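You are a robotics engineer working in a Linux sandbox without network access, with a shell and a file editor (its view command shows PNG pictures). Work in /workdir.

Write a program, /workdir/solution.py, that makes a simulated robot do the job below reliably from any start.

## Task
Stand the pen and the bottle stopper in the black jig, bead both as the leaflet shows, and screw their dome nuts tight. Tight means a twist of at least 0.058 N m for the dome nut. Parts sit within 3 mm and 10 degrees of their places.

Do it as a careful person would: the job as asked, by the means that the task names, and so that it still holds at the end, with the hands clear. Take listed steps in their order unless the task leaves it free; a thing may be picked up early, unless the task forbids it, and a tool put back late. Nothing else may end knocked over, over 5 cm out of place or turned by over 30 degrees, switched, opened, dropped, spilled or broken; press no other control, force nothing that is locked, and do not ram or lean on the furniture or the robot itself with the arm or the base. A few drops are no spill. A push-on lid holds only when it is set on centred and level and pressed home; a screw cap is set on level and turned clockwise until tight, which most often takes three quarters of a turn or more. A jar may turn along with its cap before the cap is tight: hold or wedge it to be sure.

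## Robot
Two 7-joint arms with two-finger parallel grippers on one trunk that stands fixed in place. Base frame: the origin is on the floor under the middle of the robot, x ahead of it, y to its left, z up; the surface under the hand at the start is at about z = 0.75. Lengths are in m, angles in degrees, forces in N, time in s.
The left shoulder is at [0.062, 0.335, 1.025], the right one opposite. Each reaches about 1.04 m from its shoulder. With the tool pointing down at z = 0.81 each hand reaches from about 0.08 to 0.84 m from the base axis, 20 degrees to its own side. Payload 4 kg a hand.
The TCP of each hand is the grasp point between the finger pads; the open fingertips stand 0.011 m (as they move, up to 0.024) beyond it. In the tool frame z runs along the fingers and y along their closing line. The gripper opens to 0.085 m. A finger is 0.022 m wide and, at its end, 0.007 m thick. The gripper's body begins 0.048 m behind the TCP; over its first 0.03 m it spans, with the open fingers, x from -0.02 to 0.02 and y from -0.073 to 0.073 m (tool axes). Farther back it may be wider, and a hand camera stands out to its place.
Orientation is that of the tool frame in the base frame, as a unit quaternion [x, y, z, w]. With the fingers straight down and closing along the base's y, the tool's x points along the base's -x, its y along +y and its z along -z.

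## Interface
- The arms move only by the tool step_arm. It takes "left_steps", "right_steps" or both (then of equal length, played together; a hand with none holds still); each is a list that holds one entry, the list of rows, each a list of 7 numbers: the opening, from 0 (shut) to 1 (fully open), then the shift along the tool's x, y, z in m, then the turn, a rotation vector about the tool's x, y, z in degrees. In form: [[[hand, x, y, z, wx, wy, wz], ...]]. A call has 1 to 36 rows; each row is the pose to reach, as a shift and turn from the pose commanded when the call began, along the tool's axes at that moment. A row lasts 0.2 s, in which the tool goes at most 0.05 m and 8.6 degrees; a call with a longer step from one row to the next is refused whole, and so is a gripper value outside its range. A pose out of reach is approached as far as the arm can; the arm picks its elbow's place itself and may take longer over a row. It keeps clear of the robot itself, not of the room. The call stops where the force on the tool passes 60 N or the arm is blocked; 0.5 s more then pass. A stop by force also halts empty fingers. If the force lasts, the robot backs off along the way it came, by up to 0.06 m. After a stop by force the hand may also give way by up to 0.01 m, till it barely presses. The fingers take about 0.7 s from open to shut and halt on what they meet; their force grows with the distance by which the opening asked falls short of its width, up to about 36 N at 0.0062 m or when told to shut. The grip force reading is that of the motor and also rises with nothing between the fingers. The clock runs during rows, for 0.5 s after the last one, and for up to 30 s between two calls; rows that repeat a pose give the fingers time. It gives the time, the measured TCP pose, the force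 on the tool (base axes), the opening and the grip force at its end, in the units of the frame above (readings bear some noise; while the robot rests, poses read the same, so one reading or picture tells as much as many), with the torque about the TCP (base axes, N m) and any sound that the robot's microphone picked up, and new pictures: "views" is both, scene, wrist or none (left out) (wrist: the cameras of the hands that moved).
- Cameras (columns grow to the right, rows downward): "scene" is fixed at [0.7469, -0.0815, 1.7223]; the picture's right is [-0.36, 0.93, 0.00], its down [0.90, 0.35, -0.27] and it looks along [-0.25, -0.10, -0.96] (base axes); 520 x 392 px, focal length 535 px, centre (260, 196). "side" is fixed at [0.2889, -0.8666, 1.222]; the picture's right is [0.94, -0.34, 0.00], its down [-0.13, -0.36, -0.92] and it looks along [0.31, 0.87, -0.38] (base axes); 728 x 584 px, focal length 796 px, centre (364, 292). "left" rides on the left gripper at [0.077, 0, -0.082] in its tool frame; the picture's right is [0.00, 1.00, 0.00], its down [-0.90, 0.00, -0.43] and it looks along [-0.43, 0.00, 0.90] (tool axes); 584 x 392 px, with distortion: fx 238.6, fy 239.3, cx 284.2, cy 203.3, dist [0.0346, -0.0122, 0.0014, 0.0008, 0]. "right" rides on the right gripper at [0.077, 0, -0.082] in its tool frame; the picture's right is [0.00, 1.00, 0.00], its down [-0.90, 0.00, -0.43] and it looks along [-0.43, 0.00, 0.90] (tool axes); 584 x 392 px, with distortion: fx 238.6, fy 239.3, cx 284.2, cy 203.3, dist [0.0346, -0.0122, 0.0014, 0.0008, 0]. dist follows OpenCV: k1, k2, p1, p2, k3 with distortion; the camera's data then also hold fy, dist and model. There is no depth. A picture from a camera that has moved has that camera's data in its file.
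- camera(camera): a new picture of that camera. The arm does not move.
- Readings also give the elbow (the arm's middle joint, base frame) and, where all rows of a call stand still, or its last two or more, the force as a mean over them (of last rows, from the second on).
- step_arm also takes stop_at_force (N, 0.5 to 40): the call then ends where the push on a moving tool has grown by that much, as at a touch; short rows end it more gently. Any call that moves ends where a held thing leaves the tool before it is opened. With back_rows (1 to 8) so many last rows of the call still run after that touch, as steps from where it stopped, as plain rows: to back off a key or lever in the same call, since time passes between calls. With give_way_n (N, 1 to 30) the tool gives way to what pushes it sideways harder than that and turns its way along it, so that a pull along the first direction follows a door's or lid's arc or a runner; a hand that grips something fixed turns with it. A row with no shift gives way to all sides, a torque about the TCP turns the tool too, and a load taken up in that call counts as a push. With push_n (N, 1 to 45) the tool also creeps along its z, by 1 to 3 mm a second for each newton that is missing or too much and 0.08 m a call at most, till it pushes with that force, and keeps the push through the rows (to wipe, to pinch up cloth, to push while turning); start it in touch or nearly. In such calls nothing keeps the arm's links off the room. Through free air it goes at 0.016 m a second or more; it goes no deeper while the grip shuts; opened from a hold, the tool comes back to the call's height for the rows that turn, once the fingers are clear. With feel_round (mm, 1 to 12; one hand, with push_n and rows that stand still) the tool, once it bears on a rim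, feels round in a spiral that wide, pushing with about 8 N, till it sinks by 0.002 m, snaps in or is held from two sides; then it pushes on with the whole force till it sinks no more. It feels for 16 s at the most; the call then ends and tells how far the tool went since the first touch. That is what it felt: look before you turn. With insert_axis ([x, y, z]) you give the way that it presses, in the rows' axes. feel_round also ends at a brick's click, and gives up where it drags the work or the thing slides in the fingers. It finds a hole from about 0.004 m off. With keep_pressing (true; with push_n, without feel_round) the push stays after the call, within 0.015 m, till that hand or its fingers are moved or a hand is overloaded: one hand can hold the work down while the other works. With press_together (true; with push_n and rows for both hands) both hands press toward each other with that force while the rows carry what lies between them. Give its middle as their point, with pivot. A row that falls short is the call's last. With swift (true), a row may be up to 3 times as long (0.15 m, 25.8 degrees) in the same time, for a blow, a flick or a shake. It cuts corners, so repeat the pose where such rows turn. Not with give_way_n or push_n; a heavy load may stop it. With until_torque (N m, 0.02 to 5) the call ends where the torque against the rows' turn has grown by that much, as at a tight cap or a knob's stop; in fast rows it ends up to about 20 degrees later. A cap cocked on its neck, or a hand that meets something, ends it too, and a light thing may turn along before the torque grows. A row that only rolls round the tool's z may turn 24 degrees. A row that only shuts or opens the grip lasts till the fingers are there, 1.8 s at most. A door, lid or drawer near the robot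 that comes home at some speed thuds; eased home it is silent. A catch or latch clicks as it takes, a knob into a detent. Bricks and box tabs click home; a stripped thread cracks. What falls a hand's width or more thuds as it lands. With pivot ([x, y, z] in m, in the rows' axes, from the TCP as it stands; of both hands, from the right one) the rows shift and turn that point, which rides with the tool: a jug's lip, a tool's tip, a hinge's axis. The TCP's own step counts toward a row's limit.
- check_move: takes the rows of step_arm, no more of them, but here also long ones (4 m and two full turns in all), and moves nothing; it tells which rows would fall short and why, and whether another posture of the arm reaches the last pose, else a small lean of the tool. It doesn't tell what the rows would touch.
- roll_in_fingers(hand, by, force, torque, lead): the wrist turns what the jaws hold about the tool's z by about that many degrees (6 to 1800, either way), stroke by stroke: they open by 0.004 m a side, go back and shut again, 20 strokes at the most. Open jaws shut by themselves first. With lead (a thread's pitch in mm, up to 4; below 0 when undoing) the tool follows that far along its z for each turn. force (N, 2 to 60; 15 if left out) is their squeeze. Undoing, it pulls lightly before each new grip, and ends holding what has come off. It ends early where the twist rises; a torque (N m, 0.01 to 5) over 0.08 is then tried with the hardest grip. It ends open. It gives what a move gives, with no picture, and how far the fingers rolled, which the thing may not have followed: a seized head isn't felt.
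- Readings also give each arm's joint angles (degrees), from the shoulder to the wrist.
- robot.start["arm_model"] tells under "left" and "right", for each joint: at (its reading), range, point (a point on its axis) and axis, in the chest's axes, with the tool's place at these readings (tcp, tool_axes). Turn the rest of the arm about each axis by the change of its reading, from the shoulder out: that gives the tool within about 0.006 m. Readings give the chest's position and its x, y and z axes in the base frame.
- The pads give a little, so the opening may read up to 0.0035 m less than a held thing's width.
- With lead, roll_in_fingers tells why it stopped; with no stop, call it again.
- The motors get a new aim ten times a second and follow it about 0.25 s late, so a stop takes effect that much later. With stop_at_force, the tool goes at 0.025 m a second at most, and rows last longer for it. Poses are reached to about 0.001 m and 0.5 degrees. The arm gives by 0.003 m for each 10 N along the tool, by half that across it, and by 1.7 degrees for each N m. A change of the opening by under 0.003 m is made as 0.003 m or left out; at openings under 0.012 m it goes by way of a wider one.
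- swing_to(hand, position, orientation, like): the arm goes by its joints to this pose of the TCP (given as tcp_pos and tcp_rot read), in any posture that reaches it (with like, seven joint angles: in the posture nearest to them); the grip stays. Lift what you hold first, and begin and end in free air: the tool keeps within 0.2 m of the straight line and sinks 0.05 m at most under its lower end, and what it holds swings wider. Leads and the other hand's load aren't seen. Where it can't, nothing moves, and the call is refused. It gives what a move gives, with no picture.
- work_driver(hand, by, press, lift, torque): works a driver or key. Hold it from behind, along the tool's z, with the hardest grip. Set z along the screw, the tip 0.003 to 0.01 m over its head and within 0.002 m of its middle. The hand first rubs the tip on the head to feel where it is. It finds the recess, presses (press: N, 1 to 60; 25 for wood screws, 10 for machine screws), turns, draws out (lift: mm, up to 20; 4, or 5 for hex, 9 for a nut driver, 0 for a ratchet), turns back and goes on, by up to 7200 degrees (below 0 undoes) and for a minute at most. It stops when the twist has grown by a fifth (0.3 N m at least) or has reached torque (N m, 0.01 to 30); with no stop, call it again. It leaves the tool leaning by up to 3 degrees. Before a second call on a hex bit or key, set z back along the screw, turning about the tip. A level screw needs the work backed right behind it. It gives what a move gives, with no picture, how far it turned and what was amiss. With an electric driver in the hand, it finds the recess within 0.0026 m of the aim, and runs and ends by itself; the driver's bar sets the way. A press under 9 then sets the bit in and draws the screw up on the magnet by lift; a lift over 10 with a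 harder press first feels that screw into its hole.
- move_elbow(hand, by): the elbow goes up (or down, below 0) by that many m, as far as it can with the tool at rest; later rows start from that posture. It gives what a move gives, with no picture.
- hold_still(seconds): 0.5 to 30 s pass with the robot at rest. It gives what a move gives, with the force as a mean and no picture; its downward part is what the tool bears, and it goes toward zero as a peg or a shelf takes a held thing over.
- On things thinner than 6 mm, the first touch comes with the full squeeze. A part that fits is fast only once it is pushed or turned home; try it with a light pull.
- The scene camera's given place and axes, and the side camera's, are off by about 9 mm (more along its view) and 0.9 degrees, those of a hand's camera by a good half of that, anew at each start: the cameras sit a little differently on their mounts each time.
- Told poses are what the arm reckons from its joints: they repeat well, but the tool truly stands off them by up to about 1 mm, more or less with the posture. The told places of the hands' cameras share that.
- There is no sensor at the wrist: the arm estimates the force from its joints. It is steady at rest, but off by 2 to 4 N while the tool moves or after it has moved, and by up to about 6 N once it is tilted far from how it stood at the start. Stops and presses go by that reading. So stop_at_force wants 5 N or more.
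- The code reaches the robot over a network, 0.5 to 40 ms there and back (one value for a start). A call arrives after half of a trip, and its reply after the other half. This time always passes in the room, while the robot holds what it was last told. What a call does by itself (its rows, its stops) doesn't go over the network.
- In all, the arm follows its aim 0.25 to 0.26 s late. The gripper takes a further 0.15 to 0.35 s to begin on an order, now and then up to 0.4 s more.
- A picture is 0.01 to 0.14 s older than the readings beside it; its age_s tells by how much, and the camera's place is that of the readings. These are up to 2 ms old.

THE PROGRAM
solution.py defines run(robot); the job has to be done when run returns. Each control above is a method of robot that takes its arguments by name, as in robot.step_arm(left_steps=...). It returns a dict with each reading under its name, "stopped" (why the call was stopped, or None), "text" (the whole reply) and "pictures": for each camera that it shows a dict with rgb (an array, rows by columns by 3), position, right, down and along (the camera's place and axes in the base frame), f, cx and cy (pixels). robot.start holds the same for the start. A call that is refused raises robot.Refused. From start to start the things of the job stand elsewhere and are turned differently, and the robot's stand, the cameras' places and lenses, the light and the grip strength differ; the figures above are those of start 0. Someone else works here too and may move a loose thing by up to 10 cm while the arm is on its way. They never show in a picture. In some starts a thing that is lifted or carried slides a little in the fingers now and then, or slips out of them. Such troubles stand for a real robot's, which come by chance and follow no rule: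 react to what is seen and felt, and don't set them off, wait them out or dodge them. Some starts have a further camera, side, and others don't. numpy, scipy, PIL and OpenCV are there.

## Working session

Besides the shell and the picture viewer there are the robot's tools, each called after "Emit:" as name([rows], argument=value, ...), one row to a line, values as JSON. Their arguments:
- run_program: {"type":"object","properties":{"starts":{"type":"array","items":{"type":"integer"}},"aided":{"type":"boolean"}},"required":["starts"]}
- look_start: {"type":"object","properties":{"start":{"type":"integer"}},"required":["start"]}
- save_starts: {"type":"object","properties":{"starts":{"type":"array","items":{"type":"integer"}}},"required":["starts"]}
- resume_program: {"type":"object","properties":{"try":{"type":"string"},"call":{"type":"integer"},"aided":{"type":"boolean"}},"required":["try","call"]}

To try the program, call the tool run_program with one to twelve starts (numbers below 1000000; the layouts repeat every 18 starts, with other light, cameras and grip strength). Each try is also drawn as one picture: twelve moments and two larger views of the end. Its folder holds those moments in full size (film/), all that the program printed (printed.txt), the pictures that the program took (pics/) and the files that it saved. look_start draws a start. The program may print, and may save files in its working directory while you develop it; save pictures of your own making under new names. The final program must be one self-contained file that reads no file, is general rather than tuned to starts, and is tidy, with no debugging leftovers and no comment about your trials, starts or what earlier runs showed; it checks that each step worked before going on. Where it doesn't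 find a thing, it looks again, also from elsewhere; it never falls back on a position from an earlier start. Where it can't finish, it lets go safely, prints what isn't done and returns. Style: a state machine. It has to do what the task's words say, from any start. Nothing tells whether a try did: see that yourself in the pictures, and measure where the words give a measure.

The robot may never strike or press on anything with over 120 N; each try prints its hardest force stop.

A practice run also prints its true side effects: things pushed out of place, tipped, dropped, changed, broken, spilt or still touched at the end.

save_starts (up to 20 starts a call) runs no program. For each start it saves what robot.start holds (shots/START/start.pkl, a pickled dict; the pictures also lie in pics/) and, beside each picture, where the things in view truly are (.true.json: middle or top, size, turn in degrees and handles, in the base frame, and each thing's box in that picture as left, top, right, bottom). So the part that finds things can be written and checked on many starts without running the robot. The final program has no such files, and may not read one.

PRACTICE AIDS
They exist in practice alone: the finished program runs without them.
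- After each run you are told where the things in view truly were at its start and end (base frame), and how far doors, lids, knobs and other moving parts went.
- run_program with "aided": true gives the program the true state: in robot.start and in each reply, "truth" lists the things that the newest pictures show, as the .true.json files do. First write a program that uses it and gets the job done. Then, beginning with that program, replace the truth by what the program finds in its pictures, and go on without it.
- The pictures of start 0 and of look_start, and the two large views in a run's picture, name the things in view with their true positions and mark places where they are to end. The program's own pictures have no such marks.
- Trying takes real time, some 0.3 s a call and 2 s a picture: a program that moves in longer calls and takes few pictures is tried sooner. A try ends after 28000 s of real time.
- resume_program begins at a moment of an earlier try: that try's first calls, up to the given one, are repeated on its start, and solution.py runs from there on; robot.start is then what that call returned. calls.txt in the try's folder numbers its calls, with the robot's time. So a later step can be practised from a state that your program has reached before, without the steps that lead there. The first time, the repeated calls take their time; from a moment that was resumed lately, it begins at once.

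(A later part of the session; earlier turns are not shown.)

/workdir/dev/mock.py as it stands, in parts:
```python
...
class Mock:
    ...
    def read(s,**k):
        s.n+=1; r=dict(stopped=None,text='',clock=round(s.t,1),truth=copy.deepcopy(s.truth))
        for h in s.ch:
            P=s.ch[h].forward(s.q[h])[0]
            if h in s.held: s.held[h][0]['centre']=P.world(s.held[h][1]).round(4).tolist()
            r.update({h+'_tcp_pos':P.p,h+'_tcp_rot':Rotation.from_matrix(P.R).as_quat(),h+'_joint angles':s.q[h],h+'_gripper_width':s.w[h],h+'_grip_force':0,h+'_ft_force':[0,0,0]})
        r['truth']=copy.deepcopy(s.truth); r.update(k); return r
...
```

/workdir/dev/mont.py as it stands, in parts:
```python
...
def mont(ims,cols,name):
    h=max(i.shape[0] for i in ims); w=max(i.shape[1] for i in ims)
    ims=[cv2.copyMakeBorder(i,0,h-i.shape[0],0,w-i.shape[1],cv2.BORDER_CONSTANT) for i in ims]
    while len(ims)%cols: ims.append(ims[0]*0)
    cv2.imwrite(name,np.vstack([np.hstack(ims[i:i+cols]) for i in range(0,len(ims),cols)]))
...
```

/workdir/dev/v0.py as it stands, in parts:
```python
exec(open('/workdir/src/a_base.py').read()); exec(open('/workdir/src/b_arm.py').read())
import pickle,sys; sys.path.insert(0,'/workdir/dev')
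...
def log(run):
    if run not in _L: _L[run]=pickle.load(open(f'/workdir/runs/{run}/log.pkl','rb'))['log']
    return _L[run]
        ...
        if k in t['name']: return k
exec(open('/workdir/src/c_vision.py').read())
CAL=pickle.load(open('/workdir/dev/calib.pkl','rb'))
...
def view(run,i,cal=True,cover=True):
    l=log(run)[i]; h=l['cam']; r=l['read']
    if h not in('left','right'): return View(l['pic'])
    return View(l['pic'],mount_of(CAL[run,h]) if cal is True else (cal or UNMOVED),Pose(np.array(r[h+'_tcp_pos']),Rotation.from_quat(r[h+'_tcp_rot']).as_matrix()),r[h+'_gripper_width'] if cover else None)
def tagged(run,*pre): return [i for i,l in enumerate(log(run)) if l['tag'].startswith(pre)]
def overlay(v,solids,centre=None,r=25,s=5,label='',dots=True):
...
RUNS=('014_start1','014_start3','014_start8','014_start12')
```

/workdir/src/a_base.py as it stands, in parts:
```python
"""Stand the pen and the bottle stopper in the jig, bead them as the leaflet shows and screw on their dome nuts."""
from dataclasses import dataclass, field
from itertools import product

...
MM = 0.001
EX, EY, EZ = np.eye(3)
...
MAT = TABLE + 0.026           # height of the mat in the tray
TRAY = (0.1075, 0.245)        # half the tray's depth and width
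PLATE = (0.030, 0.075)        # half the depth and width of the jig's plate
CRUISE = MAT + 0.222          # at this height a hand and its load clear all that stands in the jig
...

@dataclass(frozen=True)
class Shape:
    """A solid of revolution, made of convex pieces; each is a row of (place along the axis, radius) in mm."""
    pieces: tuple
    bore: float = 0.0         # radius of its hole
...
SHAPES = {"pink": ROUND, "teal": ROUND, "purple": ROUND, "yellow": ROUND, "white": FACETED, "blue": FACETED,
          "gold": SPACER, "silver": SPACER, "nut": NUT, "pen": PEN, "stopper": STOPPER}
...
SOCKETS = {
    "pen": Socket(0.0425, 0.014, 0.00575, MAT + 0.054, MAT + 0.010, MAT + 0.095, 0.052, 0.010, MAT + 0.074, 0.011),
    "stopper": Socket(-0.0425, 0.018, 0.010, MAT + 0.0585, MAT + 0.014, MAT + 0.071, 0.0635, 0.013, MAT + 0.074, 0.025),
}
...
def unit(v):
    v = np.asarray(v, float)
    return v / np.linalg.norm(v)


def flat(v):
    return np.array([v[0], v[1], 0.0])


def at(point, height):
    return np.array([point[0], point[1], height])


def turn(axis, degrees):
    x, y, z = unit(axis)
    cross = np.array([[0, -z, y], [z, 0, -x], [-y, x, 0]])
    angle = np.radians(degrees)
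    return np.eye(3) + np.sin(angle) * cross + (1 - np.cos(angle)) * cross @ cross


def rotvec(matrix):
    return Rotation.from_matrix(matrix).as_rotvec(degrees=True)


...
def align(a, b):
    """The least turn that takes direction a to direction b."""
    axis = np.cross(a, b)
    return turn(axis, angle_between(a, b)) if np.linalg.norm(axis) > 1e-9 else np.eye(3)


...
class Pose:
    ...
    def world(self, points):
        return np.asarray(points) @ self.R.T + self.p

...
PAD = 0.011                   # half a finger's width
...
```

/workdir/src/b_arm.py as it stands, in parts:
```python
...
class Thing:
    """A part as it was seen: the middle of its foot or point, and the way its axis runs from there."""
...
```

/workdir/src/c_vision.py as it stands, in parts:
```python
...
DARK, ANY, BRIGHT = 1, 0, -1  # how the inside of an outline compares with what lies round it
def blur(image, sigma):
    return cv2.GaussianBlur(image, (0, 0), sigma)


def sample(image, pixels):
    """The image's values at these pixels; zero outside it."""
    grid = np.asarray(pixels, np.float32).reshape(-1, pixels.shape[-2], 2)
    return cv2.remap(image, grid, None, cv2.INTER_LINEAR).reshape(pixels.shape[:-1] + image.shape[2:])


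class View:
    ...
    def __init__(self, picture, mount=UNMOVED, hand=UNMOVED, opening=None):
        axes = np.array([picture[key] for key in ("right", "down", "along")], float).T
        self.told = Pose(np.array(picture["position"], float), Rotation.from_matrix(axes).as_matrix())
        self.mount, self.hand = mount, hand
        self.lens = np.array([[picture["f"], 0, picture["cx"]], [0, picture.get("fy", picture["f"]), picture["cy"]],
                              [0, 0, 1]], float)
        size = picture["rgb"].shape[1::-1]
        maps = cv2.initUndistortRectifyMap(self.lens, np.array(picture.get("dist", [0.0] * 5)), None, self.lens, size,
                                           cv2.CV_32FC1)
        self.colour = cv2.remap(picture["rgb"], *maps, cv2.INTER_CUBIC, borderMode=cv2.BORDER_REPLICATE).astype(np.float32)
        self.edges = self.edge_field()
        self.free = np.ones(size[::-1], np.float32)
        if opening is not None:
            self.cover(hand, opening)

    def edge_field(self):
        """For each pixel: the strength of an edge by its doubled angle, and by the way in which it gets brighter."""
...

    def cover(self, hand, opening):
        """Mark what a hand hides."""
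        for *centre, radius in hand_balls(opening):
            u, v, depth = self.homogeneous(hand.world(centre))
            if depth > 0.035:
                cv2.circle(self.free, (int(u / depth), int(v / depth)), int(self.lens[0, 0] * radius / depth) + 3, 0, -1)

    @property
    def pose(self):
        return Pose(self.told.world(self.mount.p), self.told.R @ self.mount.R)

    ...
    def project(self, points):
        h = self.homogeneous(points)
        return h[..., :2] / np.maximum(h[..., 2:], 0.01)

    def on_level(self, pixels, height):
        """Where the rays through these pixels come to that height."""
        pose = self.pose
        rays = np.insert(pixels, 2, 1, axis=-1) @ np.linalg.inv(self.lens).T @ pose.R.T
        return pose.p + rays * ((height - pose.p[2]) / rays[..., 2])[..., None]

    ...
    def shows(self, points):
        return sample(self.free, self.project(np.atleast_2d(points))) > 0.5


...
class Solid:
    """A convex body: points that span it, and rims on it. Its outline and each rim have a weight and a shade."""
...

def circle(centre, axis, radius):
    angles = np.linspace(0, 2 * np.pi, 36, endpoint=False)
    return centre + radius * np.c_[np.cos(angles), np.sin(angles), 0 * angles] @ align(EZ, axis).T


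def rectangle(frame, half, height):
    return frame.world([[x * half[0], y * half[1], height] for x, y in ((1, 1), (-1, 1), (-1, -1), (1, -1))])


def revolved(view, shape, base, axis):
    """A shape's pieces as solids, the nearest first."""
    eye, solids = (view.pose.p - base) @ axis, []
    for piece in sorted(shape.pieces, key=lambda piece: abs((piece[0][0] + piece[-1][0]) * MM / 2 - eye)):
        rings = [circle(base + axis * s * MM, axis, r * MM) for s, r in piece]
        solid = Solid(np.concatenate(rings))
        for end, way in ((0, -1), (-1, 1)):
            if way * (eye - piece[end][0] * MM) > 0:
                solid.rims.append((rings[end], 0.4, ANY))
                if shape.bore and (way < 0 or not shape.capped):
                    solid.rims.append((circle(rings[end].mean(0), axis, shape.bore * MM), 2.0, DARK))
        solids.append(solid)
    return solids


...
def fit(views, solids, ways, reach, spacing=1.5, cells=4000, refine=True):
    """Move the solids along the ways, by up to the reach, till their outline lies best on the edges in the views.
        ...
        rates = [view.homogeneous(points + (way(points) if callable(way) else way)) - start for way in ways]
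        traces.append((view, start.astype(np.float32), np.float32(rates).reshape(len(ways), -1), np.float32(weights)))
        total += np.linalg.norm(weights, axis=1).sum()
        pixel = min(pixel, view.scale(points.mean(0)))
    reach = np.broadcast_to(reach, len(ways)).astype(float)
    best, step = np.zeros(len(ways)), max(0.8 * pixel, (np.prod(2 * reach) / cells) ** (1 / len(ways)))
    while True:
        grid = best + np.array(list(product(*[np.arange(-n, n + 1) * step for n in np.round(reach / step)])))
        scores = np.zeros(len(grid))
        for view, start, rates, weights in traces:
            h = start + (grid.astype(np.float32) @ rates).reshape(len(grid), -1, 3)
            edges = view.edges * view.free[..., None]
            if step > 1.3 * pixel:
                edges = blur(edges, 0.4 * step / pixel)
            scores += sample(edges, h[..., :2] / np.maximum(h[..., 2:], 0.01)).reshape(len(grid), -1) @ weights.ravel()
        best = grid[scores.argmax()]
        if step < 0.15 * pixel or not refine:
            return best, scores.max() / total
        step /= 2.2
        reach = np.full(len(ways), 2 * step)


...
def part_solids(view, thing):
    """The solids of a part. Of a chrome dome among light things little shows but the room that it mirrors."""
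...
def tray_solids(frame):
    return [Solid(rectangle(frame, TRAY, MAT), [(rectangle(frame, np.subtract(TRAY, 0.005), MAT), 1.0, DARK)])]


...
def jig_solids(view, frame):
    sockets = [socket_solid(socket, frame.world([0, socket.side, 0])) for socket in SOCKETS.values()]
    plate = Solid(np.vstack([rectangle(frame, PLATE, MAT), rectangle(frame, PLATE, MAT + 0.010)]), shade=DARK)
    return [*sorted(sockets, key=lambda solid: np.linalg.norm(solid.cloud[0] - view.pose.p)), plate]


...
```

```bash
cd /workdir && python3 - <<'E'
s=open('src/a_base.py').read()
s=s.replace("TRAY = (0.1075, 0.245) ","TRAY = (0.110, 0.250)  ").replace("PLATE = (0.030, 0.075)        # half the depth and width of the jig's plate","PLATE = (0.033, 0.074)        # half the depth and width of the jig's plate")
s=s.replace('Socket(0.0425, 0.014, 0.00575,','Socket(0.042, 0.014, 0.0056,').replace('Socket(-0.0425, 0.018, 0.010, MAT + 0.0585,','Socket(-0.042, 0.018, 0.010, MAT + 0.0595,')
s=s.replace('''

@dataclass(frozen=True)
class Socket:''','''# The colour of each bead against that of the mat: the logarithms of brightness, red over green and blue over green.
TINTS = {"pink": (-0.14, 0.61, 0.39), "teal": (-0.27, -0.84, 0.15), "purple": (-0.23, 0.37, 0.93),
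         "yellow": (-0.10, 0.08, -0.95), "white": (0.38, -0.08, 0.10), "blue": (-0.22, -0.38, 0.69),
         "gold": (-0.24, 0.14, -0.70), "silver": (0.05, -0.05, 0.08), "nut": (0.09, -0.03, 0.06)}


@dataclass(frozen=True)
class Socket:''')
s=s.replace("from itertools import product","from itertools import product").replace("from dataclasses import dataclass, field","from dataclasses import dataclass, field, replace")
open('src/a_base.py','w').write(s)
s=open('src/c_vision.py').read()
s=s.replace('''    return [Solid(rectangle(frame, TRAY, MAT), [(rectangle(frame, np.subtract(TRAY, 0.005), MAT), 1.0, DARK)])]''','''    return [Solid(rectangle(frame, TRAY, MAT - 0.001), [(rectangle(frame, np.subtract(TRAY, 0.006), MAT), 0.5, DARK)])]''')
s=s.replace('''    plate = Solid(np.vstack([rectangle(frame, PLATE, MAT), rectangle(frame, PLATE, MAT + 0.010)]), shade=DARK)''','''    corners = np.vstack([rectangle(frame, PLATE, MAT), rectangle(frame, PLATE, MAT + 0.010)])
    plate = Solid(corners + frame.R[:, 0] * 0.0023, shade=DARK)''')
s+='''

def level_grid(frame, half, height, step):
    x, y = np.meshgrid(np.arange(-half[0], half[0], step), np.arange(-half[1], half[1], step))
    return frame.world(np.stack([x, y, np.full_like(x, height)], -1))


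def tint(view, thing, mat):
    """A part's colour against the mat's."""
    facing = unit(view.pose.p - thing.middle)
    spots = np.vstack([circle(thing.middle, facing, share * thing.shape.width / 2) for share in (0.5, 0.65, 0.8)])
    red, green, blue = np.log((np.median(sample(view.colour, view.project(spots)), 0) + 8) / (mat + 8))
    return np.array([(red + green + blue) / 3, red - green, blue - green])


def mat_colour(view, tray):
    spots = level_grid(tray, np.subtract(TRAY, 0.01), MAT, 0.008).reshape(-1, 3)
    spots = spots[view.shows(spots)]
    return np.median(sample(view.colour, view.project(spots)), 0) if len(spots) else np.full(3, 150.0)


def tint_error(seen, kind):
    return np.linalg.norm((seen - TINTS[kind]) * (0.4, 1, 1)) / (0.2 + 0.25 * np.linalg.norm(TINTS[kind][1:]))


def resting(kind, middle, ground, axis):
    shape = SHAPES[kind]
    height = shape.length / 2 if axis[2] else shape.width / 2
    return Thing(kind, at(middle, ground + height) - axis * shape.length / 2, axis)


def identify(view, spot, ground, mat, kinds=TINTS):
    """The bead or nut, upright or on its side, that best accounts for what the view shows at a spot."""
    colour = tint(view, resting("white", spot, ground, EZ), mat)
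    found = []
    for axes in ([EZ], [turn(EZ, heading) @ EX for heading in range(0, 360, 30)]):
        for kind in (kind for kind in kinds if tint_error(colour, kind) < 2.5):
            for axis in axes if SHAPES[kind].capped else axes[:6]:
                thing = resting(kind, spot, ground, axis)
                shift, score = fit([view], lambda view: part_solids(view, thing), [EX, EY], 0.005)
                thing.base = thing.base + [*shift, 0]
                thing.score = score - 0.8 * tint_error(tint(view, thing, mat), kind) ** 2
                found.append(thing)
        if any(thing.score > 2.0 for thing in found):
            break
    return max(found, key=lambda thing: thing.score, default=None)


def busy_spots(view, frame, half, height, count=30):
    """The places of an area round which a bead's worth of edges gathers."""
    grid = level_grid(frame, half, height, MM)
    pixels = view.project(grid)
    strength = sample(np.linalg.norm(view.edges[..., :2], axis=2), pixels)
    ringed = blur(np.maximum(strength - 0.7, 0), 5) - blur(np.maximum(strength - 0.7, 0), 12)
    whole = cv2.erode(sample(view.free, pixels), np.ones((13, 13))) > 0.5
    peaks = (ringed == ndimage.maximum_filter(ringed, 17)) & (ringed > 0.08) & whole
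    return grid[peaks][np.argsort(-ringed[peaks])[:count]]


def find_beads(view, tray):
    mat = mat_colour(view, tray)
    things = [identify(view, spot, MAT, mat) for spot in busy_spots(view, tray, np.subtract(TRAY, 0.008), MAT + 0.008, 40)]
    return [thing for thing in things if thing]
'''
open('src/c_vision.py','w').write(s)
E
cat > dev/t6.py <<'E'
exec(open('/workdir/dev/v0.py').read())
import time
ims=[]
for run in RUNS:
  L=log(run); c=flat(np.array([t for t in L[0]['truth'] if kind(t)=='pen'][0]['centre'])+[-0.084,-0.005,0]); T=Pose(c,np.eye(3))
  for i in (0,1,2,3):
    v=view(run,i); t0=time.time(); F=find_beads(v,T); ok=[];bad=[];fp=[]
    tr=[t for t in L[0]['truth'] if kind(t) not in SOCKETS]
    for f in F:
        t=min(tr,key=lambda t:np.linalg.norm(f.middle-t['centre'])); d=np.linalg.norm(f.middle-t['centre'])
        (ok if d<0.004 and kind(t)==f.kind and f.upright else bad if d<0.012 else fp).append((f.kind,round(float(f.score),1),int(f.upright),kind(t),round(d*1000,1)))
    print(run,i,round(time.time()-t0,1),'ok',len(ok),'of',sum(v.shows(circle(np.array(t['centre']),EZ,0.008)).all() for t in tr),'low',[(o[0],o[1]) for o in sorted(ok,key=lambda o:o[1])[:3]],'bad',[tuple(map(str,b)) for b in bad],'fp',[o[:3] for o in sorted(fp,key=lambda o:-o[1])[:3]])
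E
python3 dev/t6.py
```

```text
014_start1 0 13.7 ok 14 of 14 low [('nut', 1.8), ('nut', 2.0), ('pink', 2.3)] bad [] fp [('nut', 2.0, 1), ('nut', 1.7, 0), ('nut', 0.9, 0)]
014_start1 1 11.9 ok 12 of 13 low [('nut', 2.2), ('silver', 2.4), ('gold', 2.5)] bad [('nut', '1.5', '0', 'white', '5.1')] fp [('nut', 1.4, 0), ('nut', 1.2, 0), ('nut', 1.0, 0)]
014_start1 2 12.2 ok 14 of 14 low [('nut', 1.8), ('silver', 2.5), ('purple', 2.5)] bad [] fp [('nut', 2.3, 0), ('nut', 1.1, 0), ('silver', 1.0, 1)]
014_start1 3 13.4 ok 9 of 9 low [('nut', 2.0), ('silver', 3.1), ('nut', 3.2)] bad [('nut', '2.0', '0', 'white', '6.6')] fp [('nut', 1.7, 0), ('nut', 1.4, 0), ('nut', 1.1, 0)]
014_start3 0 11.2 ok 14 of 14 low [('nut', 2.1), ('nut', 2.2), ('purple', 2.5)] bad [] fp [('nut', 2.2, 1), ('nut', 1.8, 0), ('nut', 1.1, 0)]
014_start3 1 13.2 ok 10 of 10 low [('purple', 2.8), ('silver', 2.9), ('pink', 2.9)] bad [('white', '2.1', '0', 'white', '4.3')] fp [('nut', 1.6, 0), ('nut', 1.4, 0), ('nut', 1.1, 0)]
014_start3 2 10.9 ok 14 of 14 low [('nut', 1.6), ('purple', 2.0), ('nut', 2.0)] bad [] fp [('nut', 1.6, 0), ('nut', 0.7, 0), ('nut', 0.6, 0)]
014_start3 3 12.7 ok 13 of 13 low [('nut', 1.8), ('nut', 1.9), ('purple', 2.3)] bad [('white', '2.0', '0', 'white', '4.3')] fp [('white', 0.9, 0), ('silver', 0.8, 0), ('silver', 0.8, 0)]
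014_start8 0 11.2 ok 14 of 14 low [('nut', 1.7), ('nut', 2.3), ('pink', 2.5)] bad [] fp [('silver', 1.0, 0), ('nut', 1.0, 0), ('silver', 0.8, 0)]
014_start8 1 12.4 ok 10 of 11 low [('purple', 2.4), ('pink', 2.5), ('silver', 2.7)] bad [('silver', '1.0', '0', 'nut', '11.7'), ('nut', '1.7', '0', 'white', '5.8'), ('purple', '1.2', '0', 'purple', '5.6')] fp [('gold', 1.2, 0), ('nut', 1.0, 0), ('silver', 0.9, 0)]
014_start8 2 11.9 ok 14 of 14 low [('nut', 1.7), ('nut', 2.2), ('silver', 2.3)] bad [] fp [('nut', 1.9, 0), ('nut', 1.7, 0), ('nut', 1.1, 0)]
014_start8 3 13.4 ok 10 of 13 low [('nut', 2.1), ('pink', 2.9), ('silver', 3.3)] bad [('silver', '0.9', '1', 'gold', '9.4'), ('nut', '2.0', '0', 'nut', '3.2'), ('white', '2.4', '0', 'white', '3.6')] fp [('nut', 1.8, 0), ('silver', 1.2, 0), ('nut', 1.2, 0)]
014_start12 0 11.1 ok 13 of 14 low [('pink', 2.2), ('nut', 2.2), ('purple', 2.4)] bad [('nut', '2.0', '0', 'nut', '2.5')] fp [('nut', 2.0, 1), ('nut', 1.6, 0), ('nut', 1.1, 0)]
014_start12 1 11.7 ok 12 of 13 low [('nut', 2.1), ('pink', 2.4), ('purple', 2.6)] bad [('nut', '1.9', '0', 'nut', '2.2'), ('white', '1.9', '0', 'white', '4.2'), ('yellow', '1.3', '0', 'yellow', '5.8')] fp [('nut', 1.6, 0), ('nut', 1.1, 0), ('nut', 1.0, 0)]
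014_start12 2 11.0 ok 14 of 14 low [('nut', 1.5), ('nut', 2.4), ('pink', 2.7)] bad [('nut', '1.6', '0', 'white', '5.2')] fp [('nut', 1.1, 0), ('nut', 1.0, 0), ('nut', 0.7, 0)]
014_start12 3 14.5 ok 8 of 9 low [('nut', 1.8), ('nut', 2.3), ('gold', 3.0)] bad [('nut', '1.5', '0', 'white', '7.2')] fp [('nut', 1.7, 0), ('nut', 1.1, 1), ('nut', 1.0, 0)]
```

```bash
cd /workdir && python3 - <<'E'
s=open('src/c_vision.py').read()
s=s.replace('''            self.cover(hand, opening)

''','''            self.cover(hand, opening)

''')
s=s.replace('''int(self.lens[0, 0] * radius / depth) + 3, 0, -1)
''','''int(self.lens[0, 0] * radius / depth) + 3, 0, -1)
        self.edges *= self.free[..., None]
''')
s=s.replace('''            edges = view.edges * view.free[..., None]
            if step > 1.3 * pixel:
                edges = blur(edges, 0.4 * step / pixel)
''','''            edges = view.blurred_edges(round(0.4 * step / pixel))
''')
s=s.replace('''        self.edges = self.edge_field()
''','''        self.edges, self.blurred = self.edge_field(), {}
''')
s=s.replace('''    def cover(self''','''    def blurred_edges(self, sigma):
        if sigma not in self.blurred:
            self.blurred[sigma] = blur(self.edges, sigma) if sigma else self.edges
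        return self.blurred[sigma]

    def cover(self''')
s=s.replace('''def circle(centre, axis, radius):
    angles = np.linspace(0, 2 * np.pi, 36, endpoint=False)
    return centre + radius * np.c_[np.cos(angles), np.sin(angles), 0 * angles] @ align(EZ, axis).T
''','''UNIT_CIRCLE = np.array([turn(EZ, angle) @ EX for angle in range(0, 360, 10)])


def circle(centre, axis, radius):
    return centre + radius * UNIT_CIRCLE @ align(EZ, axis).T
''')
s=s.replace('''    eye, solids = (view.pose.p - base) @ axis, []
''','''    eye, ring, solids = (view.pose.p - base) @ axis, circle(0, axis, MM), []
''').replace("rings = [circle(base + axis * s * MM, axis, r * MM) for s, r in piece]","rings = [base + axis * s * MM + ring * r for s, r in piece]").replace("circle(rings[end].mean(0), axis, shape.bore * MM)","rings[end].mean(0) + ring * shape.bore")
s=s[:s.index('def identify(')]+'''def identify(view, spot, ground, mat, kinds, axes):
    """The bead or nut, of these kinds and with one of these axes, that best accounts for what shows at a spot."""
    colour = tint(view, resting("white", spot, ground, EZ), mat)
    found = []
    for kind, axis in product(kinds, axes):
        if tint_error(colour, kind) < 3:
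            thing = resting(kind, spot, ground, axis)
            shift, score = fit([view], lambda view: part_solids(view, thing), [EX, EY], 0.007)
            thing.base = thing.base + [*shift, 0]
            thing.score = score - 0.8 * tint_error(tint(view, thing, mat), kind) ** 2
            found.append(thing)
    return max(found, key=lambda thing: thing.score, default=None)


def busy_spots(view, frame, half, height):
    """The places of an area round which a bead's worth of edges gathers, the busiest first."""
    grid = level_grid(frame, half, height, MM)
    pixels = view.project(grid)
    strength = np.maximum(sample(np.linalg.norm(view.edges[..., :2], axis=2), pixels) - 0.7, 0)
    ringed = blur(strength, 5) - blur(strength, 12)
    whole = cv2.erode(sample(view.free, pixels), np.ones((15, 15))) > 0.5
    steep = np.linalg.norm((grid - view.pose.p)[..., :2], axis=2) < 1.2 * (view.pose.p[2] - height)
    peaks = (ringed == ndimage.maximum_filter(ringed, 17)) & (ringed > 0.08) & whole & steep
    return grid[peaks][np.argsort(-ringed[peaks])]


def find_beads(view, tray):
    mat = mat_colour(view, tray)
    spots = busy_spots(view, tray, np.subtract(TRAY, 0.008), MAT + 0.008)[:40]
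    things = [identify(view, spot, MAT, mat, TINTS, [EZ]) for spot in spots]
    return [thing for thing in things if thing]


def calibrate(views, tray):
    """How the camera truly sits on its mount: so that the hole of each bead is seen at one place in all views."""
    def seat(x):
        for view in views:
            view.mount = Pose(x[:3] * MM, Rotation.from_rotvec(x[3:] / 10, degrees=True).as_matrix())

    def spread(x):
        seat(x)
        places = np.array([view.on_level(seen, heights) for view, seen in zip(views, pixels)])
        return np.r_[np.nan_to_num(places - np.nanmean(places, 0))[..., :2].ravel() / MM, x / 30]

    x = np.zeros(6)
    for tolerance in (2.0, 0.4):
        sights = [[thing for thing in find_beads(view, tray) if thing.score > 1.5 and thing.kind != "nut"] for view in views]
        heights = np.array([MAT + thing.shape.length for thing in sights[0]])
        pixels = np.full((len(views), len(heights), 2), np.nan)
        for (i, view), (j, first) in product(enumerate(views), enumerate(sights[0])):
            for thing in sights[i]:
                if thing.kind == first.kind and np.linalg.norm(thing.base - first.base) < 0.024:
                    pixels[i, j] = view.project(at(thing.base, heights[j]))
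        x = least_squares(spread, x, loss="cauchy", f_scale=tolerance).x
        errors = np.abs(spread(x)[:-6])
    return views[0].mount, np.isfinite(pixels[..., 0]).sum(1), np.median(errors[errors > 0])
'''
open('src/c_vision.py','w').write(s)
E
cat > dev/t7.py <<'E'
exec(open('/workdir/dev/v0.py').read())
import time
np.set_printoptions(suppress=True,linewidth=200)
for run in RUNS:
  L=log(run); c=flat(np.array([t for t in L[0]['truth'] if kind(t)=='pen'][0]['centre'])+[-0.084,-0.005,0]); T=Pose(c,np.eye(3))
  for h,idx in (('left',(0,1)),('right',(2,3)),('right',(2,3,4,5))):
    V=[view(run,i,False) for i in idx]; t0=time.time(); m,n,e=calibrate(V,T); ref=view(run,idx[0])
    p=ref.hand.world([-0.004,0,0.02]); q=V[0].on_level(ref.project(p),p[2])
    print(run,h,n,round(e,2),round(time.time()-t0,1),(m.p*1000-CAL[run,h][:3]*1000).round(1),(rotvec(m.R)-np.degrees(CAL[run,h][3:])).round(2),'at grasp',((q-p)*1000).round(1))
E
python3 dev/t7.py
```

```text
014_start1 left [12 11] 0.09 2.8 [-0.9  2.8  1.3] [ 0.25 -0.06 -0.12] at grasp [-1.9  1.   0. ]
014_start1 right [13  9] 0.05 3.0 [ 2.4 -2.2 -1.5] [ 0.17 -0.39 -0.32] at grasp [ 2.4 -1.7  0. ]
014_start1 right [13  9  7  4] 0.08 5.6 [ 0.9 -0.7  0.5] [ 0.1  -0.11 -0.1 ] at grasp [ 1.1 -0.6  0. ]
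014_start3 left [12 10] 0.07 3.0 [-0.2  2.1  0.9] [ 0.23 -0.09  0.38] at grasp [-1.4  0.6  0. ]
014_start3 right [12 11] 0.07 2.8 [2.  3.5 1.9] [ 0.29  0.17 -0.16] at grasp [-2.4 -2.4  0. ]
014_start3 right [12 11  6  6] 0.09 5.0 [1.1 1.1 0.8] [ 0.21  0.06 -0.49] at grasp [-0.4 -1.5  0. ]
014_start8 left [12 10] 0.06 3.0 [-2.6 -2.8 -1. ] [-0.17  0.33 -0.09] at grasp [2.2 1.8 0. ]
014_start8 right [12  9] 0.07 2.8 [1.  3.4 2.1] [ 0.67  0.2  -0.26] at grasp [-1.2 -1.6  0. ]
014_start8 right [12  9  6  6] 0.12 5.1 [ 1.6 -0.2  0.4] [ 0.29 -0.04 -0.14] at grasp [ 1.1 -1.6  0. ]
014_start12 left [12 11] 0.09 2.7 [0.6 0.5 0.3] [-0.07 -0.04 -0.33] at grasp [-0.6 -0.7  0. ]
014_start12 right [13  6] 0.05 2.9 [-2.6 -3.5  0.4] [-0.58  0.16 -0.26] at grasp [2.3 2.2 0. ]
014_start12 right [13  6  7  6] 0.13 6.0 [-2.3 -1.2  1. ] [-0.27  0.23 -0.29] at grasp [0.8 1.6 0. ]
```

```bash
cd /workdir && cat > dev/t8.py <<'E'
exec(open('/workdir/dev/v0.py').read())
np.set_printoptions(suppress=True,linewidth=200)
ims=[]
for run in RUNS:
  L=log(run)
  for h in ('left','right'):
    idx=[i for i in tagged(run,'sockets','hover') if L[i]['cam']==h][:4]; out=[]
    for i in idx:
        v=view(run,i,cover=False); w=L[i]['read'][h+'_gripper_width']/2; H=v.hand
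        def S(v,x=np.zeros(5)): return [Solid(H.world([[PAD,s*(w+y+x[2+(y>0)])+x[0],z+(x[1] if z>0 else x[4])] for y in (0,0.0065) for z in (0.0237,-0.0138)])) for s in (1,-1)]
        loc=H.local; Y=H.R[:,1]; Z=H.R[:,2]
        fz=lambda p:((loc(p)[:,2:]+0.0138)/0.0375); fy=lambda p:(abs(loc(p)[:,1:2])-w)/0.0065; sg=lambda p:np.sign(loc(p)[:,1:2])
        x,s=fit([v],S,[Y,lambda p:fz(p)*Z,lambda p:sg(p)*(1-fy(p))*Y,lambda p:sg(p)*fy(p)*Y,lambda p:(1-fz(p))*Z],(0.002,0.004,0.0015,0.002,0.003),cells=20000,spacing=1)
        out.append(np.r_[w*2000,x*1000,s].round(1).tolist())
        if i==idx[0]: ims.append(overlay(v,[S(v,x)],H.world([PAD,0,0.005]),60,4,run+h))
    print(run,h,*out)
mont(ims,4,'/workdir/v/a.png')
E
python3 dev/t8.py
```

```text
Traceback (most recent call last):
  File "/workdir/dev/t8.py", line 13, in <module>
    x,s=fit([v],S,[Y,lambda p:fz(p)*Z,lambda p:sg(p)*(1-fy(p))*Y,lambda p:sg(p)*fy(p)*Y,lambda p:(1-fz(p))*Z],(0.002,0.004,0.0015,0.002,0.003),cells=20000,spacing=1)
        ~~~^^^^^^^^^^^^^^^^^^^^^^^^^^^^^^^^^^^^^^^^^^^^^^^^^^^^^^^^^^^^^^^^^^^^^^^^^^^^^^^^^^^^^^^^^^^^^^^^^^^^^^^^^^^^^^^^^^^^^^^^^^^^^^^^^^^^^^^^^^^^^^^^^^^^^^^^^^
  File "<string>", line 175, in fit
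  File "<string>", line 16, in sample
cv2.error: OpenCV(4.12.0) /io/opencv/modules/imgproc/src/imgwarp.cpp:1713: error: (-215:Assertion failed) dst.cols < SHRT_MAX && dst.rows < SHRT_MAX && src.cols < SHRT_MAX && src.rows < SHRT_MAX in function 'remap'
```

View /workdir/v/a.png

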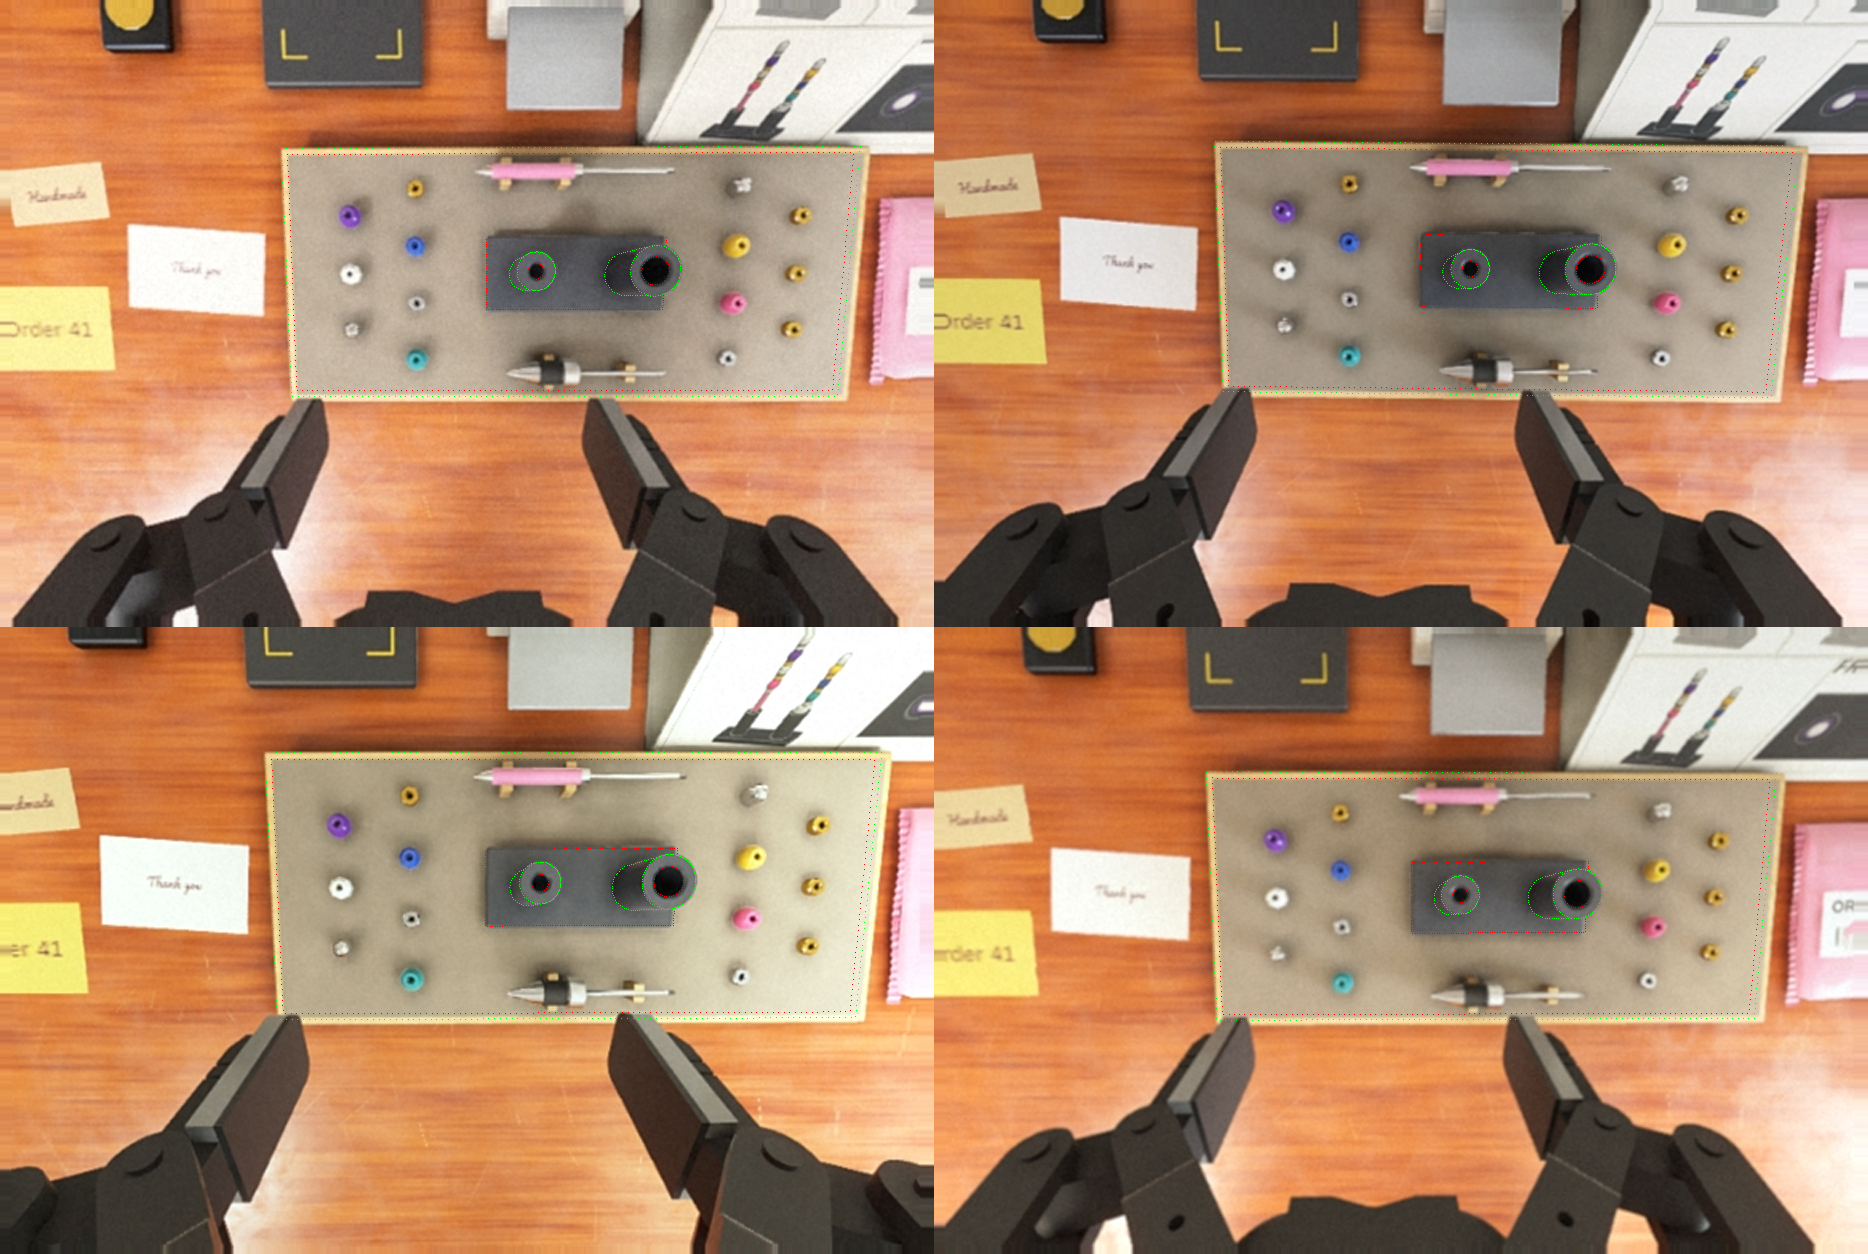

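```bash
cd /workdir && python3 - <<'E'
s=open('src/c_vision.py').read()
a=s.index("        scores = np.zeros(len(grid))"); b=s.index("        best = grid[scores.argmax()]")
s=s[:a]+'''        scores = np.zeros(len(grid))
        for (view, start, rates, weights), first in product(traces, range(0, len(grid), 1000)):
            h = start + (np.float32(grid[first:first + 1000]) @ rates).reshape(-1, *start.shape)
            edges = sample(view.blurred_edges(round(0.4 * step / pixel)), h[..., :2] / np.maximum(h[..., 2:], 0.01))
            scores[first:first + 1000] += edges.reshape(len(h), -1) @ weights.ravel()
'''+s[b:]
open('src/c_vision.py','w').write(s)
E
python3 dev/t8.py
```

```text
014_start1 left [34.7, 0.1, -3.8, 1.8, 0.4, -0.4, 3.5] [31.9, -0.1, -3.8, 1.7, 0.3, 0.0, 3.8] [29.7, -0.2, -4.2, 1.6, 0.1, -0.3, 3.4] [30.8, 0.1, -4.0, 1.8, 0.4, -0.2, 3.5]
014_start1 right [34.7, -0.6, -3.4, 2.0, 0.6, -0.2, 4.5] [32.8, -0.5, -4.1, 1.7, 0.4, -0.4, 4.4] [29.7, -0.4, -3.8, 1.7, 0.2, 0.2, 4.4] [28.0, -0.6, -3.2, 1.8, 0.4, 0.4, 4.4]
014_start3 left [35.2, -0.4, -4.3, 1.8, 0.4, -1.1, 3.9] [30.4, -0.4, -3.8, 1.7, 0.3, -0.2, 3.8] [31.2, -0.1, -3.8, 1.7, 0.3, -0.3, 3.6] [32.8, -0.4, -4.1, 1.8, 0.4, -0.4, 3.6]
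014_start3 right [35.6, -1.6, -4.6, 1.9, 0.6, -0.4, 2.8] [32.8, -1.5, -2.9, 1.9, 0.6, 0.4, 3.2] [27.2, -1.7, -2.6, 1.8, 0.5, 0.4, 3.4] [28.3, -1.5, -3.1, 1.8, 0.5, 0.6, 3.6]
014_start8 left [35.2, -0.1, -3.8, 1.7, 0.3, -0.7, 3.9] [32.4, 0.2, -3.6, 1.7, 0.2, 0.0, 4.1] [29.6, 0.0, -3.6, 1.7, 0.3, -0.1, 4.2] [30.4, 0.1, -3.9, 1.8, 0.4, -0.4, 3.9]
014_start8 right [35.2, -0.1, -4.8, 1.6, 0.2, -1.4, 3.7] [32.8, -0.2, -4.4, 1.7, 0.2, -0.6, 4.1] [32.8, -0.4, -4.9, 1.5, 0.1, -1.2, 4.1] [27.2, -0.6, -3.9, 1.7, 0.2, -0.3, 4.2]
014_start12 left [35.3, -0.4, -4.4, 1.7, 0.3, -1.0, 3.3] [32.5, -0.3, -4.9, 1.5, 0.1, -1.0, 3.6] [32.9, -0.3, -4.9, 1.7, 0.2, -1.0, 3.6] [32.5, -0.3, -4.9, 1.7, 0.2, -1.1, 3.6]
014_start12 right [34.7, 0.5, -4.5, 1.5, 0.2, -1.2, 3.9] [32.9, 0.5, -4.9, 1.4, 0.0, -1.2, 3.6] [26.7, 0.4, -4.4, 1.5, 0.1, -0.5, 4.0] [28.5, 0.5, -4.5, 1.4, 0.0, -0.5, 4.2]
```

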